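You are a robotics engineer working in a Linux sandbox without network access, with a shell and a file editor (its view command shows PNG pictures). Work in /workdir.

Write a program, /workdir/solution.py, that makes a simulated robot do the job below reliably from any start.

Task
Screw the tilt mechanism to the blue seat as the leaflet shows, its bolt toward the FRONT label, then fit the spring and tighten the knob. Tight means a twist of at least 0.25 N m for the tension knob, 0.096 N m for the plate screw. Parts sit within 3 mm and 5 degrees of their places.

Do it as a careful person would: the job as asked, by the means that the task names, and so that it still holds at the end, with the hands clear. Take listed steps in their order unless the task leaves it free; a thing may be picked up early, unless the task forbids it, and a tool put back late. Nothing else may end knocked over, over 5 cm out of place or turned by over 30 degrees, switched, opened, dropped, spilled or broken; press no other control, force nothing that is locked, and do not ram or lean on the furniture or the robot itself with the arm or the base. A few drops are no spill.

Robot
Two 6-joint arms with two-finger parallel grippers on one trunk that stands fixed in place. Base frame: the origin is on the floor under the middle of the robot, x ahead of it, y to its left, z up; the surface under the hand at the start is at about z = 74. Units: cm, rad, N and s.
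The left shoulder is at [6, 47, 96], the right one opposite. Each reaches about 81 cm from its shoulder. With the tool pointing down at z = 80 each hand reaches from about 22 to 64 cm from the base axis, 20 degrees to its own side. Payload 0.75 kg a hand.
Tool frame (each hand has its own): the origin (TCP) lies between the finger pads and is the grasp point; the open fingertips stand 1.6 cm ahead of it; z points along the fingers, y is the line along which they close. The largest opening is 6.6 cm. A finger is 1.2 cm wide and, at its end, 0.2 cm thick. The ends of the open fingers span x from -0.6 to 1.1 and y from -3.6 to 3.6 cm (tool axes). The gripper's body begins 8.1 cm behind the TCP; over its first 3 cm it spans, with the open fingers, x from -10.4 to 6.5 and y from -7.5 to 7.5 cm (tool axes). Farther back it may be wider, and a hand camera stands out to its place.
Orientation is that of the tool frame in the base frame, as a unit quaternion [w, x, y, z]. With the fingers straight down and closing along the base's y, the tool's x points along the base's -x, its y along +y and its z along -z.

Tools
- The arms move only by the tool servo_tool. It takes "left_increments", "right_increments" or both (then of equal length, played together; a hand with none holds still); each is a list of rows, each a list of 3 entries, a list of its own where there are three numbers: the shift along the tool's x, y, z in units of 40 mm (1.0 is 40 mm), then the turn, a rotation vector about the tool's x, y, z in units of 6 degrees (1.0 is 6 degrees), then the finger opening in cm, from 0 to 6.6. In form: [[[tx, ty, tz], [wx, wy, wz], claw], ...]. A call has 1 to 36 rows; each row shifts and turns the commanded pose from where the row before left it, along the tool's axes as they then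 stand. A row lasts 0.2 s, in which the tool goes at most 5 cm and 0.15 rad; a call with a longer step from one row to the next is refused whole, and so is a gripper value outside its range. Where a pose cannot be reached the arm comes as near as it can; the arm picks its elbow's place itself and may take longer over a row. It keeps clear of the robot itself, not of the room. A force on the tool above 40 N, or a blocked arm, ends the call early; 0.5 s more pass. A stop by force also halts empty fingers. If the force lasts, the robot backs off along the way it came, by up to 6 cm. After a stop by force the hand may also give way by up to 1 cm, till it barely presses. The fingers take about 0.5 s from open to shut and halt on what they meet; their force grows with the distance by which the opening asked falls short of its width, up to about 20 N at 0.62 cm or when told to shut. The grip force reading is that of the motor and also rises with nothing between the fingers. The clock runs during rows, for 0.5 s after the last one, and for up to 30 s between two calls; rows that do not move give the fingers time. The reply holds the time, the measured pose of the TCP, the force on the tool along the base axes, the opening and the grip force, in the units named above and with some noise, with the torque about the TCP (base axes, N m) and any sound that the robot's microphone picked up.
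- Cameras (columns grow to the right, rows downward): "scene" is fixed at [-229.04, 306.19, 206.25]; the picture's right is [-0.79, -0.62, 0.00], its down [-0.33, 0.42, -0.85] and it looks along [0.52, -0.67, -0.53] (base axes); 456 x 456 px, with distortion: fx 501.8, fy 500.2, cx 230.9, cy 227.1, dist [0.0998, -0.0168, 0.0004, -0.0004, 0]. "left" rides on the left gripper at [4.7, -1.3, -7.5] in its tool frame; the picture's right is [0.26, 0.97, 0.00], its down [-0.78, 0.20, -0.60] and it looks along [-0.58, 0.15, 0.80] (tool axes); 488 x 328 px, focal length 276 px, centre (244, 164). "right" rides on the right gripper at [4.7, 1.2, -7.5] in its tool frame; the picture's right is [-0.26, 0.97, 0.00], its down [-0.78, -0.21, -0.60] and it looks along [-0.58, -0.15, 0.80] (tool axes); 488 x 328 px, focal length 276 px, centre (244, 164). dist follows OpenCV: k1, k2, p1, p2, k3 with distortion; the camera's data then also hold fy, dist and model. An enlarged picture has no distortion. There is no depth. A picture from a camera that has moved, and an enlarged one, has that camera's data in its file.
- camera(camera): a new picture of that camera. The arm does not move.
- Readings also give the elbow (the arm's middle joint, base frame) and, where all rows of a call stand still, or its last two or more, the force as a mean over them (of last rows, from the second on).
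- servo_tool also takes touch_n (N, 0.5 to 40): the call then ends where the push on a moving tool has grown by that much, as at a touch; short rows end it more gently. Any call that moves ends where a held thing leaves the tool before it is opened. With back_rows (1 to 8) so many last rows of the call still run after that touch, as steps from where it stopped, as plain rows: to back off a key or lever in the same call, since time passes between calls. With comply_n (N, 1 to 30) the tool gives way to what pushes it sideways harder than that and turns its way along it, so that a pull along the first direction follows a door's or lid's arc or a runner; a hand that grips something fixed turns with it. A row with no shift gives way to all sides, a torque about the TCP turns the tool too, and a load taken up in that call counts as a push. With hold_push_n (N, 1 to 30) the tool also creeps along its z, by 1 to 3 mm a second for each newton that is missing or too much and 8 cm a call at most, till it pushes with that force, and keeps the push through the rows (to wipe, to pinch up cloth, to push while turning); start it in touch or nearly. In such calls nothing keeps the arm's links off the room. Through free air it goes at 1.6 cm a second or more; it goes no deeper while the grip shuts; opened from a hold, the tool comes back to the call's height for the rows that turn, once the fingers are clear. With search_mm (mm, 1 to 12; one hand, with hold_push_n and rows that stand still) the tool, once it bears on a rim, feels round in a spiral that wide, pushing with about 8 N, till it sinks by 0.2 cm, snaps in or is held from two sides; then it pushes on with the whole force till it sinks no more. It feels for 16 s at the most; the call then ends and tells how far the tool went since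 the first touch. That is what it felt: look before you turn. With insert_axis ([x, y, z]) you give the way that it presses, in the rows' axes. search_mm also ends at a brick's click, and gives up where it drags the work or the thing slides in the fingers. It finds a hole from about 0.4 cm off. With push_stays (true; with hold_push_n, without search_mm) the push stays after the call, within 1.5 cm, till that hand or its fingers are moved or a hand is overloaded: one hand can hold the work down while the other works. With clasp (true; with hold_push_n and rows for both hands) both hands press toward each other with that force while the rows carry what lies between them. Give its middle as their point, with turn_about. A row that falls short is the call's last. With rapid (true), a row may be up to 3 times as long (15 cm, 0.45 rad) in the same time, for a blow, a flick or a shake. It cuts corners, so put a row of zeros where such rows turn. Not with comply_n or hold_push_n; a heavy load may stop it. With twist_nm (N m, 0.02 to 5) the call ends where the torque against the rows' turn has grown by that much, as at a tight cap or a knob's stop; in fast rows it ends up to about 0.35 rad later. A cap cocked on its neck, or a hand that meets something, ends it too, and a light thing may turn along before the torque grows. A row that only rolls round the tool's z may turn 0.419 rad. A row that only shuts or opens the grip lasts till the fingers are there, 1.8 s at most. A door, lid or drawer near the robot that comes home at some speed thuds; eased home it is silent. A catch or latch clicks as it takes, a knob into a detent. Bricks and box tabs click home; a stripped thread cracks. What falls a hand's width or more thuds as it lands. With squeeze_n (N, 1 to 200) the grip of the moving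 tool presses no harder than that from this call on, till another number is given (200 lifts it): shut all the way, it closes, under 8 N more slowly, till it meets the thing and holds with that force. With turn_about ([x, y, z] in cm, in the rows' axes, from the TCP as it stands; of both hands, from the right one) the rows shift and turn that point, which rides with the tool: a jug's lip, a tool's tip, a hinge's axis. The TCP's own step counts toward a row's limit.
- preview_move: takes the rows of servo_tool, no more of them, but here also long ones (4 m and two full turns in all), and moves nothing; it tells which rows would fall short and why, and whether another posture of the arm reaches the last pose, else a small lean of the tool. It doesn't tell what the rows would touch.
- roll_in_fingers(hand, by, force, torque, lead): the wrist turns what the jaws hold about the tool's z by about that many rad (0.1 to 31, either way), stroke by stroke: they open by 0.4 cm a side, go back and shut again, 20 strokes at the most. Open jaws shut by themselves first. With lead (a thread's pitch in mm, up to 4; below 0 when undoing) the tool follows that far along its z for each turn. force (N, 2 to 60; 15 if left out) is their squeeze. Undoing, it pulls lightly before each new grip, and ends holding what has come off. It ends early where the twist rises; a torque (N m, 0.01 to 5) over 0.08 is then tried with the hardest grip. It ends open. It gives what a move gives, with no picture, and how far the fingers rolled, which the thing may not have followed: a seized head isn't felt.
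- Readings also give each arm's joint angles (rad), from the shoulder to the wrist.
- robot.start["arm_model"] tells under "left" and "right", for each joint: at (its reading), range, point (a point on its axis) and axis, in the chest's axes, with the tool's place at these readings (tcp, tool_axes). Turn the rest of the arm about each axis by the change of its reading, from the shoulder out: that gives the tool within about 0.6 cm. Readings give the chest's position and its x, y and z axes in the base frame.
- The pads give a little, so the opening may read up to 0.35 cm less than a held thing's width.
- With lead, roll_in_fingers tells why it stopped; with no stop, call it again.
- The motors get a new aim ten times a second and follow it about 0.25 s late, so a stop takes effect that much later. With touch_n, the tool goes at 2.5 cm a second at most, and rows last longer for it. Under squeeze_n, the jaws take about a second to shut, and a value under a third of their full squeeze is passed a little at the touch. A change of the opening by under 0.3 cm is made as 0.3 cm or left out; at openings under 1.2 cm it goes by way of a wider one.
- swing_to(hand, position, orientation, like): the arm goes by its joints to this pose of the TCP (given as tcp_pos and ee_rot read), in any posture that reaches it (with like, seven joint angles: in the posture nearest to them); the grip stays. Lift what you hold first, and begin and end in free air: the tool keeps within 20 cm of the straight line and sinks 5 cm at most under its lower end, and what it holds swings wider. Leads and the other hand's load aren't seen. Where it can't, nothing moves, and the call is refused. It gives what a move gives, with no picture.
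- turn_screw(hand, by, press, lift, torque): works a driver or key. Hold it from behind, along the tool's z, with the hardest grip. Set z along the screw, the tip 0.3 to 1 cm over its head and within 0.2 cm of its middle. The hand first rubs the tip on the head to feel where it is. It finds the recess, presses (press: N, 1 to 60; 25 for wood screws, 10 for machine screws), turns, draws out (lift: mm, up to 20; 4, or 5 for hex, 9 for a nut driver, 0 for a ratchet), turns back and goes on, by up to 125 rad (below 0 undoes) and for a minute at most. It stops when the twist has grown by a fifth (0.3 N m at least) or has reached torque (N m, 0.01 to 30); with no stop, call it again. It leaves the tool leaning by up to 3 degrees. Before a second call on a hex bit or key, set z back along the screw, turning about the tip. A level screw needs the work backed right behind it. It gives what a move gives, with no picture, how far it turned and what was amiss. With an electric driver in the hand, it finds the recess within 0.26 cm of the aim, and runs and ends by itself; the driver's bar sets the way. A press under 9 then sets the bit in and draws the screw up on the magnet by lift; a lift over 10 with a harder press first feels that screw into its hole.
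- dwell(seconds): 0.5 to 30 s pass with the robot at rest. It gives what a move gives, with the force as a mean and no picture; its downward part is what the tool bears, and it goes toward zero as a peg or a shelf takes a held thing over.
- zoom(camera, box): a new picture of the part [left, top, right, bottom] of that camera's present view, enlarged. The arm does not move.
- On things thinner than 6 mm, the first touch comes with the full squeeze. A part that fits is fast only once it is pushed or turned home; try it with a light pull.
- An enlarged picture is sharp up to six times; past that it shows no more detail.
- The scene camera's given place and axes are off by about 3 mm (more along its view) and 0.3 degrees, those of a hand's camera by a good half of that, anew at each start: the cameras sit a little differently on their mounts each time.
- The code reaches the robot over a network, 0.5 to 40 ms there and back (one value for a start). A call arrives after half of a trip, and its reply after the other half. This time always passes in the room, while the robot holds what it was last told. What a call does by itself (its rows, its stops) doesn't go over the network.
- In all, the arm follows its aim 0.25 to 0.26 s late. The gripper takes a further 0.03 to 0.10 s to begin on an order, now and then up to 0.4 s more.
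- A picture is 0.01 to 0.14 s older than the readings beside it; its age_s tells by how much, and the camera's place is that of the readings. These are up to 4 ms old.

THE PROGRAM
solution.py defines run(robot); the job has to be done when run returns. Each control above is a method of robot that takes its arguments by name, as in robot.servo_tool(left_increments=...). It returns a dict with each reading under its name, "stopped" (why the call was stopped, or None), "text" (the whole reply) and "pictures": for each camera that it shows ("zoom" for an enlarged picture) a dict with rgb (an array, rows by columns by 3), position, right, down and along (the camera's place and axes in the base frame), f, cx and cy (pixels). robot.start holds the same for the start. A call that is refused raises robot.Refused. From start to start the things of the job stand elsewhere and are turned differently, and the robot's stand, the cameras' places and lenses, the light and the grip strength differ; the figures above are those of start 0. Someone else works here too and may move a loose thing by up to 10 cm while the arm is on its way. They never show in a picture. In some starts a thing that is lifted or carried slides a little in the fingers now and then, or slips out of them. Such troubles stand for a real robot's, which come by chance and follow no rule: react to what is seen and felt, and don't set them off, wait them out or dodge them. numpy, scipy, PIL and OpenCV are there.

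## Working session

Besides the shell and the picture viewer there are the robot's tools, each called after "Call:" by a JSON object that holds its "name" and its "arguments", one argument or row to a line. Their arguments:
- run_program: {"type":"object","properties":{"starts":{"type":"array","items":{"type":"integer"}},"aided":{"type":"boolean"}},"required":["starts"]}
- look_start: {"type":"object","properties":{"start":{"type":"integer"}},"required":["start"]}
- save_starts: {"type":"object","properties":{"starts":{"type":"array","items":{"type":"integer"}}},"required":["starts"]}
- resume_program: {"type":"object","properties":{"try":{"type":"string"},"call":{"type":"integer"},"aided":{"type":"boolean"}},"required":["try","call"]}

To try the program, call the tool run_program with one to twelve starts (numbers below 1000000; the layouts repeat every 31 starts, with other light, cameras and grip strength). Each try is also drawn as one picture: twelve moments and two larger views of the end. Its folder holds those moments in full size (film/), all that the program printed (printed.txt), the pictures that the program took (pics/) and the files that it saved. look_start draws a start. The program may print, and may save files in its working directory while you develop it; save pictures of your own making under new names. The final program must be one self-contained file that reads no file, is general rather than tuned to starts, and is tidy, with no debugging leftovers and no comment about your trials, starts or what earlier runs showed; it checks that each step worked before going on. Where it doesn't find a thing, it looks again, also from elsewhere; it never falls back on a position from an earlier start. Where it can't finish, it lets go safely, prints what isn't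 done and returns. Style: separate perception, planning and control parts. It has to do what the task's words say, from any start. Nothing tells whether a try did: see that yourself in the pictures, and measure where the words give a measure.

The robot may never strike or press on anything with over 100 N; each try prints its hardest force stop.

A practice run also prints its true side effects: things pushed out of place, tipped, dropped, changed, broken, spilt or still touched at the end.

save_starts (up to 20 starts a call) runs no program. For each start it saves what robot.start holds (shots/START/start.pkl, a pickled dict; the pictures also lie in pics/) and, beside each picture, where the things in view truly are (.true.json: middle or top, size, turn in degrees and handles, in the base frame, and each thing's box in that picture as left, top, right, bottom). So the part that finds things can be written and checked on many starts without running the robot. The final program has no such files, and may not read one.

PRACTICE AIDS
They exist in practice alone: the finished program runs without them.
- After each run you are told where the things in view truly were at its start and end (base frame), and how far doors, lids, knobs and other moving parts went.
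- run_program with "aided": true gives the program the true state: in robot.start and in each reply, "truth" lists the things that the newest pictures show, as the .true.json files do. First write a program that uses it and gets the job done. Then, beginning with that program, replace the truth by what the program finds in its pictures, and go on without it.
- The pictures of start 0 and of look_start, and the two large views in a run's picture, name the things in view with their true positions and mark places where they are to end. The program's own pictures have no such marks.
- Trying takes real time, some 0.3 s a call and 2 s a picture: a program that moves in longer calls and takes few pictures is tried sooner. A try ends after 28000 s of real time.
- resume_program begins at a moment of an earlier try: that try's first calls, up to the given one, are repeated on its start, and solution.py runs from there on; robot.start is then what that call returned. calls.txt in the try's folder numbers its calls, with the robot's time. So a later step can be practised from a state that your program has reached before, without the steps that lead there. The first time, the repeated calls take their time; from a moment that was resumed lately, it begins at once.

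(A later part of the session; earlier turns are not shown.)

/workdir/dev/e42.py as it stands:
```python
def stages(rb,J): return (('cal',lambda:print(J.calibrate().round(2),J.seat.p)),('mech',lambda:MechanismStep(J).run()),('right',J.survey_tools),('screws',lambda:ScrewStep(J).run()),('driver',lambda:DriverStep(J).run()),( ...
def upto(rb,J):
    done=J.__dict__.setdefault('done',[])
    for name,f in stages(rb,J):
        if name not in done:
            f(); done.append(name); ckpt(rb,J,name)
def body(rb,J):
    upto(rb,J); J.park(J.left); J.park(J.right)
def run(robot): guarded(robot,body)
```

View /workdir/m1.png

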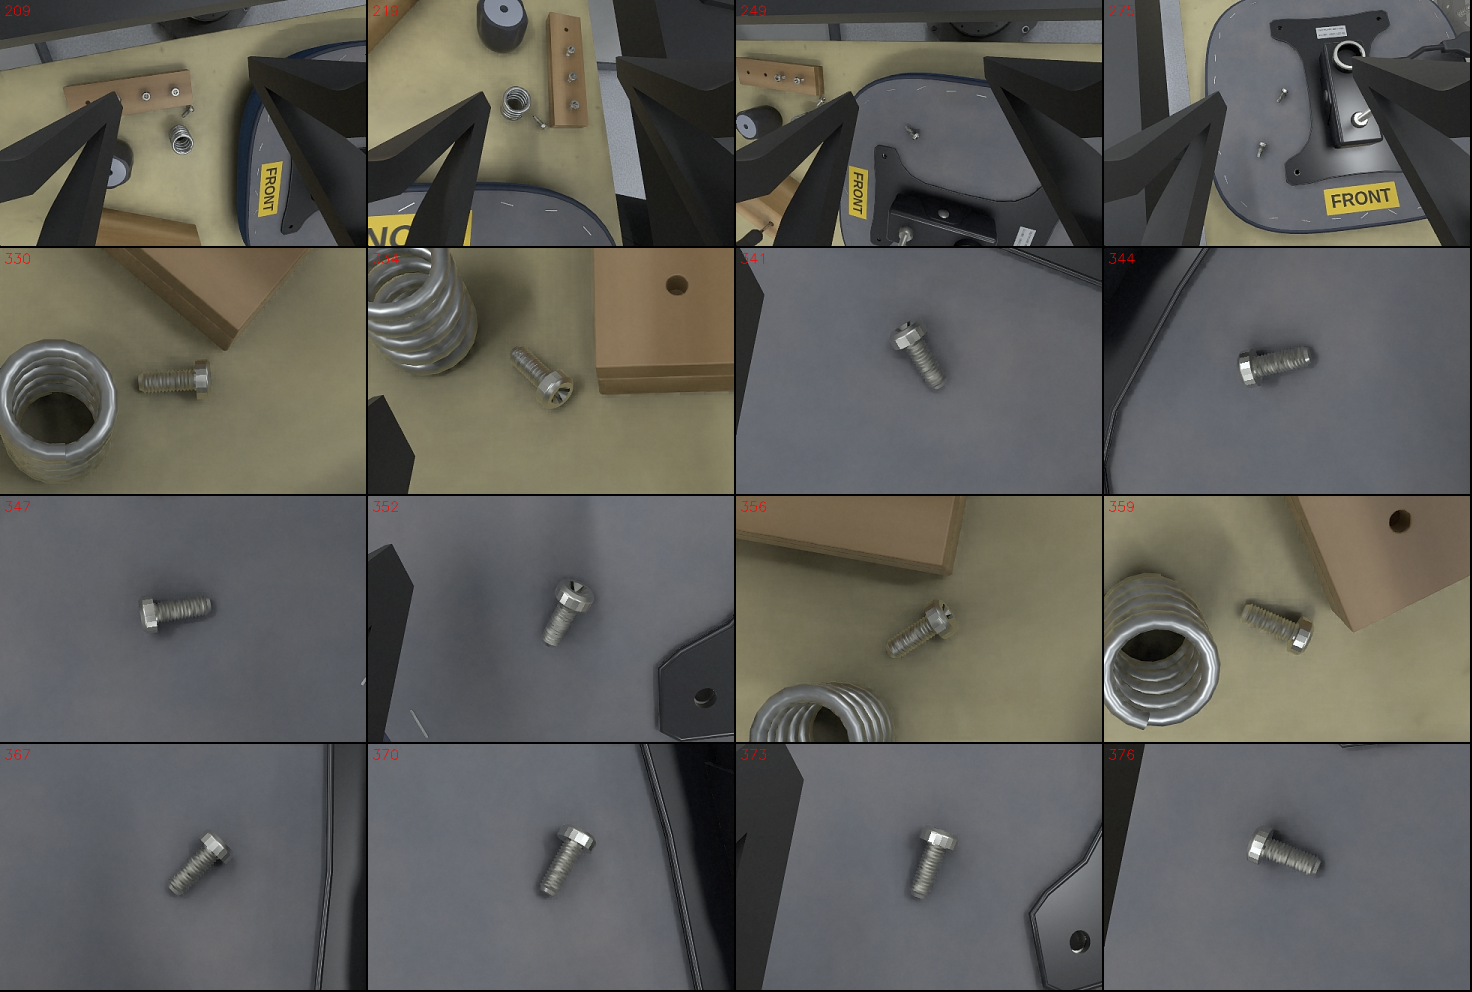

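```bash
cd /workdir && wc -l src/*.py dev/rec2.py dev/e42.py && cat src/10_geometry.py src/20_vision.py
```

```text
   247 src/10_geometry.py
   281 src/20_vision.py
   140 src/25_parts.py
   212 src/30_perception.py
   277 src/40_planning.py
   284 src/50_control.py
   178 src/60_task.py
   204 src/62_mechanism.py
   108 src/63_screws.py
   238 src/64_driver.py
   144 src/65_bolt.py
    56 dev/rec2.py
     9 dev/e42.py
  2378 total
import itertools
import math

import cv2
import numpy as np
from scipy.optimize import least_squares, nnls
from scipy.spatial import ConvexHull
from scipy.spatial.transform import Rotation

# ======================================================================================
# Geometry and arm kinematics (cm, rad)
# ======================================================================================

UP = np.array([0.0, 0.0, 1.0])
DOWN = np.diag([-1.0, 1.0, -1.0])
deg = math.radians


class Failure(Exception):
    """A step could not be done."""


def rot_x(a):
    c, s = math.cos(a), math.sin(a)
    return np.array([[1.0, 0, 0], [0, c, -s], [0, s, c]])


def rot_y(a):
    c, s = math.cos(a), math.sin(a)
    return np.array([[c, 0, s], [0, 1.0, 0], [-s, 0, c]])


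def rot_z(a):
    c, s = math.cos(a), math.sin(a)
    return np.array([[c, -s, 0], [s, c, 0], [0, 0, 1.0]])


def exp_rot(v):
    return cv2.Rodrigues(np.asarray(v, float).reshape(3, 1))[0]


def log_rot(R):
    return Rotation.from_matrix(R).as_rotvec()


def nearest_rotation(M):
    u, _, vt = np.linalg.svd(M)
    return u @ vt


def unit(v):
    return np.asarray(v, float) / np.linalg.norm(v)


def norm(v):
    return float(np.linalg.norm(v))


def wrap(a, period=2 * math.pi):
    return (a + period / 2) % period - period / 2


def turn_between(a, b):
    """The shortest rotation that takes direction a to direction b."""
    a, b = unit(a), unit(b)
    axis = np.cross(a, b)
    return exp_rot(axis / max(norm(axis), 1e-12) * math.atan2(norm(axis), a @ b))


class Pose:
    """A rigid placement: x -> R x + p."""

    def __init__(self, p=(0.0, 0.0, 0.0), R=None):
        self.p = np.array(p, float)
        self.R = np.eye(3) if R is None else np.array(R, float)

    def __call__(self, points):
        return np.asarray(points, float) @ self.R.T + self.p

    def __matmul__(self, other):
        return Pose(self(other.p), self.R @ other.R)

    def inverse(self):
        return Pose(-self.R.T @ self.p, self.R.T)

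    def shifted(self, offset):
        return Pose(self.p + np.asarray(offset, float), self.R)

    def nudged(self, v):
        """Shifted by v[:3] and turned about its own origin by the rotation vector v[3:]."""
        return Pose(self.p + v[:3], exp_rot(v[3:6]) @ self.R)

    def turned_about(self, point, R):
        return Pose(point + R @ (self.p - point), R @ self.R)

    def toward(self, other, share):
        return self.nudged(np.r_[other.p - self.p, log_rot(other.R @ self.R.T)] * share)

    @property
    def yaw(self):
        return math.atan2(self.R[1, 0], self.R[0, 0])


def leaning(azimuth, lean, roll=0.0):
    """A tool orientation: leaned from straight down toward an azimuth, then rolled about its z."""
    return rot_z(azimuth) @ rot_y(-lean) @ DOWN @ rot_z(roll)


class Arm:
    """One arm. Joint vectors are motor readings; the calibration maps them to true poses."""

    LOW = np.array([-3.054, -1.815, 0.035, -3.054, -1.833, -3.054])
    HIGH = np.array([3.054, 1.222, 3.107, 3.054, 2.199, 3.054])
    # Spread of the calibration: joint zeros, shift and tilt of the base, shift and turn of the camera.
    SPREAD = np.array([0.015, 0.01, 0.01, 0.03, 0.03, 0.05, 0.15, 0.15, 0.2] + [0.006] * 2 + [0.22] * 3 + [0.003] * 3)

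    def __init__(self, name, start):
        model = start["arm_model"][name]
        points = np.array(model["point"])
        self.name = name
        self.side = 1.0 if name == "right" else -1.0
        self.shoulder = np.round(points[1] + start["chest position"], 1)
        self.upper = np.array([5.96, 0.0, 30.0])
        self.fore = 30.0
        self.hand = 19.97
        s = self.side
        self.nominal_mount = Pose([4.714, 1.25 * s, -7.51], nearest_rotation(
            [[-0.2563 * s, -0.7760, -0.5764], [0.9666, -0.2057 * s, -0.1529 * s], [0.0, -0.5963, 0.8028]]))
        self.calibrate(np.zeros(len(self.SPREAD)))

    def calibrate(self, values):
        self.values = np.array(values)
        self.zero = self.values[:6]
        tilt = exp_rot([values[9], values[10], 0.0])
        self.base = Pose(self.shoulder + values[6:9] - tilt @ self.shoulder, tilt)
        self.mount = self.nominal_mount.nudged(self.values[11:17])

    def chain(self, q):
        """Nominal tool pose, a point on each joint's axis, and the axes."""
        s = self.side
        R1 = rot_z(s * q[0])
        R2 = R1 @ rot_y(q[1])
        R3 = R2 @ rot_y(q[2])
        R4 = R3 @ rot_z(s * q[3])
        R5 = R4 @ rot_y(q[4])
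        R6 = R5 @ rot_z(s * q[5])
        elbow = self.shoulder + R2 @ self.upper
        wrist = elbow + R3[:, 2] * self.fore
        points = np.array([self.shoulder, self.shoulder, elbow, wrist, wrist, wrist])
        axes = np.array([s * UP, R1[:, 1], R1[:, 1], s * R3[:, 2], R4[:, 1], s * R5[:, 2]])
        return Pose(wrist + R6[:, 2] * self.hand, R6), points, axes

    def links(self, postures):
        """For many postures at once: true elbows, wrists and tool orientations."""
        q = np.atleast_2d(postures) + self.zero
        s = self.side
        upper = Rotation.from_euler("ZY", np.c_[s * q[:, 0], q[:, 1]]).as_matrix()
        fore = Rotation.from_euler("ZY", np.c_[s * q[:, 0], q[:, 1] + q[:, 2]]).as_matrix()
        tool = fore @ Rotation.from_euler("ZYZ", q[:, 3:] * [s, 1, s]).as_matrix()
        elbow = self.shoulder + upper @ self.upper
        return self.base(elbow), self.base(elbow + fore[:, :, 2] * self.fore), self.base.R @ tool

    def tool(self, q):
        return self.base @ self.chain(q + self.zero)[0]

    def bearing(self, point):
        """The azimuth in which a point lies from the shoulder."""
        return math.atan2(point[1] - self.shoulder[1], point[0] - self.shoulder[0])

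    def camera(self, q):
        return self.tool(q) @ self.mount

    def jacobian(self, q, point=(0.0, 0.0, 0.0)):
        pose, points, axes = self.chain(q)
        return np.vstack([np.cross(axes, pose(point) - points).T, axes.T])

    def weight(self, q):
        """The torque (N m) that the arm's own weight puts on each joint."""
        pose, points, axes = self.chain(q)
        parts = (0.3 * points[1] + 0.7 * points[2], 7.8, 2), ((points[2] + points[3]) / 2, 5.4, 3), \
            (pose([-0.5, 0, -11]), 7.4, 6)
        return sum((np.cross(place - points, -newtons * UP) * axes).sum(1) * (np.arange(6) < joints)
                   for place, newtons, joints in parts) / 100

    def joints_of(self, reply):
        """The joint readings, sharpened by the finer reading of the tool's pose."""
        q = np.delete(np.array(reply[self.name + "_joint angles"], float), 2)
        w, x, y, z = reply[self.name + "_ee_rot"]
        pose, J = self.chain(q)[0], self.jacobian(q)
        turn = log_rot(Rotation.from_quat([x, y, z, w]).as_matrix() @ pose.R.T)
        A = np.vstack([J[:3] / 0.012, J[3:] / 0.0008, np.eye(6) / 0.0006])
        b = np.r_[(reply[self.name + "_tcp_pos"] - pose.p) / 0.012, turn / 0.0008, np.zeros(6)]
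        return q + np.linalg.lstsq(A, b, rcond=None)[0]

    def postures(self, pose, margin=0.05):
        """The elbow-up joint vectors that put the tool at a true pose."""
        pose = self.base.inverse() @ pose
        d = pose.p - pose.R[:, 2] * self.hand - self.shoulder
        length, offset = norm(self.upper), math.atan2(self.upper[0], self.upper[2])
        c = (d @ d - length ** 2 - self.fore ** 2) / (2 * length * self.fore)
        if abs(c) >= 1:
            return []
        bend, pan = math.acos(c), math.atan2(d[1], d[0])
        lift = (math.atan2(math.hypot(d[0], d[1]), d[2]) - offset
                - math.atan2(self.fore * math.sin(bend), length + self.fore * c))
        M = (rot_z(pan) @ rot_y(lift + bend + offset)).T @ pose.R
        found = []
        for k in (1.0, -1.0):
            q = np.array([self.side * pan, lift, bend + offset,
                          self.side * math.atan2(k * M[1, 2], k * M[0, 2]),
                          k * math.acos(min(1.0, max(-1.0, M[2, 2]))),
                          self.side * math.atan2(k * M[2, 1], -k * M[2, 0])])
            if (q > self.LOW + margin).all() and (q < self.HIGH - margin).all():
                found.append(q - self.zero)
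        return found

    def between(self, a, b, count):
        """Postures from a to b on which the tool turns evenly about one axis; None if the wrist cannot follow."""
        path = np.linspace(a, b, count) + self.zero
        begin, end = self.chain(path[0])[0].R, self.chain(path[-1])[0].R
        tool = Rotation.from_rotvec(np.outer(np.linspace(0, 1, count), log_rot(end @ begin.T))).as_matrix() @ begin
        fore = Rotation.from_euler("ZY", np.c_[self.side * path[:, 0], path[:, 1] + path[:, 2]]).as_matrix()
        M, k = fore.transpose(0, 2, 1) @ tool, math.copysign(1.0, path[0, 4])
        path[:, 3] = self.side * np.arctan2(k * M[:, 1, 2], k * M[:, 0, 2])
        path[:, 4] = k * np.arccos(M[:, 2, 2].clip(-1, 1))
        path[:, 5] = self.side * np.arctan2(k * M[:, 2, 1], -k * M[:, 2, 0])
        path -= self.zero
        smooth = np.abs(np.diff(path, axis=0)).max() < 0.5 and norm(path[-1] - b) < 0.01
        return path if smooth and (path > self.LOW + 0.02).all() and (path < self.HIGH - 0.02).all() else None

    def without_shoulder(self, q, pose, point, swivel):
        """A posture with the shoulder's lift as in q, in which a point of the tool lies as in a pose.

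        The tool tilts as little as needed, or, with swivel, turns about the vertical instead.
        """
        weights = np.array([1.0, 1.0, 1.0, 20.0, 20.0, 0.3]) if swivel else np.array([1.0, 1.0, 1.0, 1.0, 1.0, 1.0])
        for _ in range(12):
            now = self.tool(q)
            miss = np.r_[pose(point) - now(point), log_rot(pose.R @ now.R.T)] * weights
            change = np.insert(np.linalg.lstsq(np.delete(self.jacobian(q, point), 1, 1) * weights[:, None], miss, rcond=None)[0], 1, 0.0)
            q = q + change * min(1.0, 0.1 / (np.abs(change).max() + 1e-9))
        return q

    def solve(self, pose, near, margin=0.05):
        """The posture for a pose that lies nearest to another one, or None."""
        return min(self.postures(pose, margin), key=lambda q: norm(q - near), default=None)


# ======================================================================================
# Perception
# ======================================================================================

FOCAL = 275.5
SIZE = np.array([488.0, 328.0])


class View:
    """A picture of a hand's camera. Its place follows the arm's calibration."""

    FINGER = np.array([(x, y, z) for xs, ys, z in (((-0.6, 0.6), (-0.05, 0.3), 1.7), ((-2.0, 2.4), (-0.05, 2.0), -2.8),
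                                                   ((-2.8, 3.3), (-0.05, 2.6), -4.6), ((-2.8, 3.3), (-0.05, 2.6), -6.2))
                       for x in xs for y in ys])
    FINGER_FACES = ConvexHull(FINGER).equations

    def __init__(self, arm, q, gap, picture=None, spheres=None):
        """spheres are the centres and radii that cover the other arm."""
        self.arm = arm
        self.q = q
        self.gap = gap
        self.spheres = spheres
        self.f, self.centre = FOCAL, SIZE / 2
        self._clear = None
        if picture is not None:
            self.rgb = picture["rgb"].astype(np.float32)
            self.f, self.centre = picture["f"], np.array([picture["cx"], picture["cy"]])

    @property
    def pose(self):
        return self.arm.camera(self.q)

    def project(self, points):
        local = self.pose.inverse()(points)
        return local[..., :2] / np.maximum(local[..., 2:], 0.1) * self.f + self.centre

    def rays(self, pixels):
        flat = (np.asarray(pixels, float) - self.centre) / self.f
        return np.concatenate([flat, np.ones_like(flat[..., :1])], axis=-1) @ self.pose.R.T

    def on_level(self, pixels, z):
        """Where the pixels' rays meet a level plane."""
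        rays, eye = self.rays(pixels), self.pose.p
        return eye + rays * (z - eye[2]) / rays[..., 2:]

    def shows(self, points, border=1.0, slack=0.1):
        """Which points lie in the picture and not behind a finger or the other arm."""
        pixels = self.project(points)
        seen = ((pixels > border) & (pixels < SIZE - border)).all(-1)
        eye = self.arm.mount.p
        sight = self.arm.tool(self.q).inverse()(points) - eye
        for side in (np.array([1, 1, 1]), np.array([1, -1, 1])):
            outside = self.FINGER_FACES[:, :3] @ (eye * side - [0, self.gap / 2, 0]) + self.FINGER_FACES[:, 3] - slack
            rate = (sight * side) @ self.FINGER_FACES[:, :3].T + 1e-9
            crossing = -outside / rate
            seen &= np.where(rate < 0, crossing, 0).max(-1) > np.where(rate > 0, crossing, 1).min(-1).clip(max=1)
        if self.spheres is not None:
            sight, centres = points - self.pose.p, self.spheres[0] - self.pose.p
            along, length = sight @ centres.T, (sight ** 2).sum(-1, keepdims=True)
            share = np.clip(along / length, 0, 1)
            seen &= ((centres ** 2).sum(1) - 2 * share * along + share ** 2 * length > self.spheres[1] ** 2).all(-1)
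        return seen

    def clear(self):
        """A coarse picture of where distant things would show."""
        if self._clear is None:
            pixels = np.dstack(np.meshgrid(np.arange(2, SIZE[0], 4), np.arange(2, SIZE[1], 4)))
            self._clear = self.shows(self.pose.p + 60 * self.rays(pixels), 0, 0.3).astype(np.uint8)
        return self._clear

    def sample(self, points):
        """The colours at a grid of points in space."""
        pixels = (self.project(points) - 0.5).astype(np.float32)
        return cv2.remap(self.rgb, pixels[..., 0], pixels[..., 1], cv2.INTER_CUBIC, borderMode=cv2.BORDER_REPLICATE)

    def grain(self, point):
        """The size of a pixel at a point."""
        return norm(point - self.pose.p) / self.f


def brightness(rgb):
    return np.log(np.maximum(rgb.mean(-1), 0) + 25)


def faint(rgb):
    """Brightness, for edges of little contrast."""
    return 2.5 * brightness(rgb)


def warmth(rgb):
    """High for yellow, orange and wood; near zero for grey, black and steel."""
    return 4 * (rgb[..., 0] - rgb[..., 2]) / (np.maximum(rgb.sum(-1), 0) + 90)


def redness(rgb):
    """High for wood; near zero for the table, grey and steel."""
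    return 12 * (rgb[..., 0] - rgb[..., 1]) / (np.maximum(rgb.sum(-1), 0) + 90)


def yellowness(rgb):
    """High for the electric driver's body; low for the table and wood, near zero for the rest."""
    return (rgb[..., :2].min(-1) - rgb[..., 2]) / 120


class Outline:
    """Points along an edge, with the directions that lead from its higher shade to its lower one.

    A wall of some depth may hang from the edge, facing outward (depth > 0) or inward (depth < 0).
    Where that wall shows, the edge to be seen is its foot. A glossy edge may be brighter on either side.
    """

    def __init__(self, points, outward, shade=brightness, depth=0.0, glossy=False, along=None):
        """along is the direction of an edge that is not level."""
        self.points = np.array(points, float)
        self.outward = np.array(outward, float)
        self.along = np.cross(self.outward, UP) if along is None else np.array(along, float)
        self.shade = shade
        self.depth = depth
        self.glossy = glossy

    def part(self, which):
        return Outline(self.points[which], self.outward[which], self.shade, self.depth, self.glossy)

    @classmethod
    def circle(cls, centre, radius, sign=1, count=48, **options):
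        """A level circle; with sign 1 the shade is higher inside."""
        angles = np.arange(count) * 2 * math.pi / count
        spokes = np.c_[np.cos(angles), np.sin(angles), np.zeros(count)]
        return cls(centre + radius * spokes, sign * spokes, **options)

    @classmethod
    def polygon(cls, corners, z, sign=1, spacing=0.3, **options):
        """A level polygon with its corners counter-clockwise."""
        points, outward = [], []
        for a, b in zip(corners, np.roll(corners, -1, axis=0)):
            count, along = max(1, round(norm(b - a) / spacing)), unit(b - a)
            points += [[*(a + (b - a) * (i + 0.5) / count), z] for i in range(count)]
            outward += [[sign * along[1], -sign * along[0], 0.0]] * count
        return cls(points, outward, **options)

    @classmethod
    def rectangle(cls, low, high, z, **options):
        return cls.polygon(np.array([low, (high[0], low[1]), high, (low[0], high[1])], float), z, **options)

    @classmethod
    def flank(cls, a, b, radius, eye, toward, spacing=0.15, **options):
        """One side of a round bar from a to b, as it shows from an eye: the side that faces toward a direction."""
        along = unit(np.subtract(b, a))
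        sight = np.cross(along, np.cross(a - eye, along))
        side, sine = unit(np.cross(along, sight)), radius / norm(sight)
        outward = side * math.copysign(math.sqrt(1 - sine ** 2), side @ toward) - unit(sight) * sine
        points = np.linspace(a, b, round(norm(np.subtract(b, a)) / spacing)) + radius * outward
        return cls(points, [outward] * len(points), along=along, **options)

    def at(self, pose, eye):
        """The edge as it shows from a point when its thing is at a pose."""
        points, outward = pose(self.points), self.outward @ pose.R.T
        wall = self.depth * ((eye - points) * outward).sum(1) > 0
        return Outline(points - np.outer(wall * abs(self.depth), pose.R[:, 2]), outward, self.shade, along=self.along @ pose.R.T)

    def trace(self, view, reach):
        """For each point: how far outward the edge really lies, how clear it is (0 to 1), and if it is in view."""
        across = np.linalg.norm(view.project(self.points + 0.01 * self.outward) - view.project(self.points), axis=1)
        step = np.maximum(0.005 / np.maximum(across, 1e-6), reach / 30)
        marks = np.arange(-36, 37)
        offsets = step[:, None] * marks
        strip = self.shade(view.sample(self.points[:, None] + offsets[..., None] * self.outward[:, None]))
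        fall = -cv2.sepFilter2D(strip, -1, np.float32([-1, -3, -4, -3, 0, 3, 4, 3, 1]) / 11, np.float32([1]))
        best = np.where(np.abs(offsets) <= np.maximum(reach, step[:, None]), fall, -9)[:, 1:-1].argmax(1) + 1
        before, peak, after = (fall[np.arange(len(best)), best + k] for k in (-1, 0, 1))
        fraction = np.clip((before - after) / np.minimum(2 * (before - 2 * peak + after), -1e-6), -1, 1)
        found = (marks[best] + fraction) * step
        shown = view.shows(self.points + found[:, None] * self.outward, 3, 0.25)
        real = (peak >= before) & (peak >= after) & shown
        return found, real * np.clip(peak / 0.15 - 0.2, 0, 1), shown


def robust_solve(A, b, weights, scale, prior):
    """Least squares that lets go of residuals well beyond scale. Gives the solution and each row's last weight."""
    x = np.zeros(A.shape[1])
    for spread in scale * np.array([30, 10, 5, 3, 2, 1.5, 1, 1, 1]):
        w = weights / (1 + ((A @ x - b) / spread) ** 2) ** 2
        x = np.linalg.solve(A.T @ (A * w[:, None]) + np.diag((scale / np.asarray(prior)) ** 2), A.T @ (w * b))
    return x, w


def fit_outlines(views, outlines, pose, reach, free="xy", needed=0.6):
    """Moves a pose until its outlines lie on the edges in the views.

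    free names what may change: x, y, z, t (turn), a and b (tilts). Gives the pose and the share of the points in
    view that fit; if less than the needed part of them is in view, the lacking ones count as misfits.
    """
    prior = [(3.0 if name in "xyz" else 0.5) if name in free else 1e-7 for name in "xyzabt"] + [0.03] * len(outlines)
    scale = max(0.02, 0.6 * min(view.grain(pose.p) for view in views))
    for share in (1.0, 0.5, 0.25):
        rows, misses, weights, in_view = [], [], [], 0
        for view, (k, outline) in itertools.product(views, enumerate(outlines)):
            placed = outline.at(pose, view.pose.p)
            found, clear, shown = placed.trace(view, max(reach * share, 2.5 * scale))
            sight = placed.points - view.pose.p
            normal = np.cross(placed.along, sight)
            normal *= (np.sign((normal * placed.outward).sum(1)) / np.linalg.norm(normal, axis=1))[:, None]
            slant = (normal * placed.outward).sum(1)
            growth = np.zeros((len(found), len(outlines)))
            growth[:, k] = 1
            rows.append(np.c_[normal, np.cross(placed.points - pose.p, normal), growth])
            misses.append(found * slant)
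            weights.append(clear)
            in_view += shown.sum()
        change, weights = robust_solve(np.vstack(rows), np.concatenate(misses), np.concatenate(weights), scale, prior)
        pose = pose.nudged(change)
    return pose, weights.sum() / max(in_view, needed * len(weights) / len(views))


class Plan:
    """A view redrawn as seen from straight above, on the level of a centre point."""

    def __init__(self, view, centre, half, step):
        cells = math.ceil(half / step)
        size, camera = (2 * cells + 1,) * 2, view.pose
        self.corner, self.step = centre - [cells * step, cells * step, 0], step
        local = camera.R.T @ np.c_[[step, 0, 0], [0, step, 0], self.corner - camera.p]
        rgb, spacing = view.rgb, step / view.grain(centre)
        if spacing > 1.3:
            rgb = cv2.GaussianBlur(rgb, (0, 0), 0.4 * spacing)

        def redrawn(image, shrink, **options):
            f, (cx, cy) = view.f / shrink, view.centre / shrink - 0.5
            return cv2.warpPerspective(image, np.array([[f, 0, cx], [0, f, cy], [0, 0, 1]]) @ local, size, **options)

        self.rgb = redrawn(rgb, 1, flags=cv2.INTER_CUBIC | cv2.WARP_INVERSE_MAP, borderMode=cv2.BORDER_REPLICATE)
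        ahead = local[2, 0] * np.arange(size[0]) + local[2, 1] * np.arange(size[0])[:, None] + local[2, 2] > 1
        self.seen = ahead & (redrawn(view.clear(), 4, flags=cv2.INTER_NEAREST | cv2.WARP_INVERSE_MAP) > 0)
        self.blur = max(1.0, 0.8 * view.grain(centre) / step)

    def slopes(self, shade):
        """The direction of the shade's fall; of unit length where there is a clear edge."""
        image = cv2.GaussianBlur(shade(self.rgb), (0, 0), self.blur)
        gx, gy = (cv2.Sobel(image, -1, *order) * self.blur / 8 for order in ((1, 0), (0, 1)))
        size = np.sqrt(gx ** 2 + gy ** 2 + 0.035 ** 2)
        return -gx / size * self.seen, -gy / size * self.seen


def facing(x, y, glossy):
    """A direction; for glossy edges with its angle doubled, so that opposite directions agree."""
    return (x * x - y * y, 2 * x * y) if glossy else (x, y)


def search(views, outlines, centre, half, step, yaws=(0.0,), count=1, needed=0.6):
    """The places within half of a centre where level outlines match the views best: (score, pose) pairs."""
    rim = math.ceil(max(np.linalg.norm(o.points[:, :2], axis=1).max() for o in outlines) / step) + 1
    outlines = outlines + [Outline(o.points - abs(o.depth) * UP, o.outward, o.shade) for o in outlines if abs(o.depth) > 1]
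    layers = []
    for z, shade, glossy in dict.fromkeys((o.points[0, 2], o.shade, o.glossy) for o in outlines):
        plans = [Plan(view, centre + z * UP, half + rim * step, step) for view in views]
        own = [o for o in outlines if (o.points[0, 2], o.shade, o.glossy) == (z, shade, glossy)]
        maps = [[*facing(*plan.slopes(shade), glossy), plan.seen] for plan in plans]
        layers.append((np.vstack([o.points for o in own]), np.vstack([o.outward for o in own]), glossy,
                       np.sum(maps, axis=0, dtype=np.float32)))
    enough = 1.15 * needed * sum(len(o.points) for o in outlines) * min(len(views), 1.5)
    best = turn = None
    for yaw in yaws:
        sums = 0
        for points, outward, glossy, maps in layers:
            cells = np.round(points @ rot_z(yaw).T / step).astype(int) + rim
            kernels = np.zeros((3, 2 * rim + 1, 2 * rim + 1), np.float32)
            for kernel, values in zip(kernels, [*facing(*(outward @ rot_z(yaw).T).T[:2], glossy), 1.0]):
                np.add.at(kernel, (cells[:, 1], cells[:, 0]), values)
            sums = sums + np.array([cv2.filter2D(image, -1, kernel)[rim:-rim, rim:-rim]
                                    for image, kernel in zip(maps, kernels)])
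        score = (sums[0] + sums[1]) / np.maximum(sums[2], enough)
        turn = np.full(score.shape, yaw) if best is None else np.where(score > best, yaw, turn)
        best = score if best is None else np.maximum(best, score)
    found = []
    for _ in range(count):
        row, column = np.unravel_index(best.argmax(), best.shape)
        offset = (np.array([column, row]) - len(best) // 2) * step
        found.append((float(best[row, column]), Pose(centre + np.r_[offset, 0], rot_z(turn[row, column]))))
        cv2.circle(best, (int(column), int(row)), rim, -1.0, -1)
    return found
```

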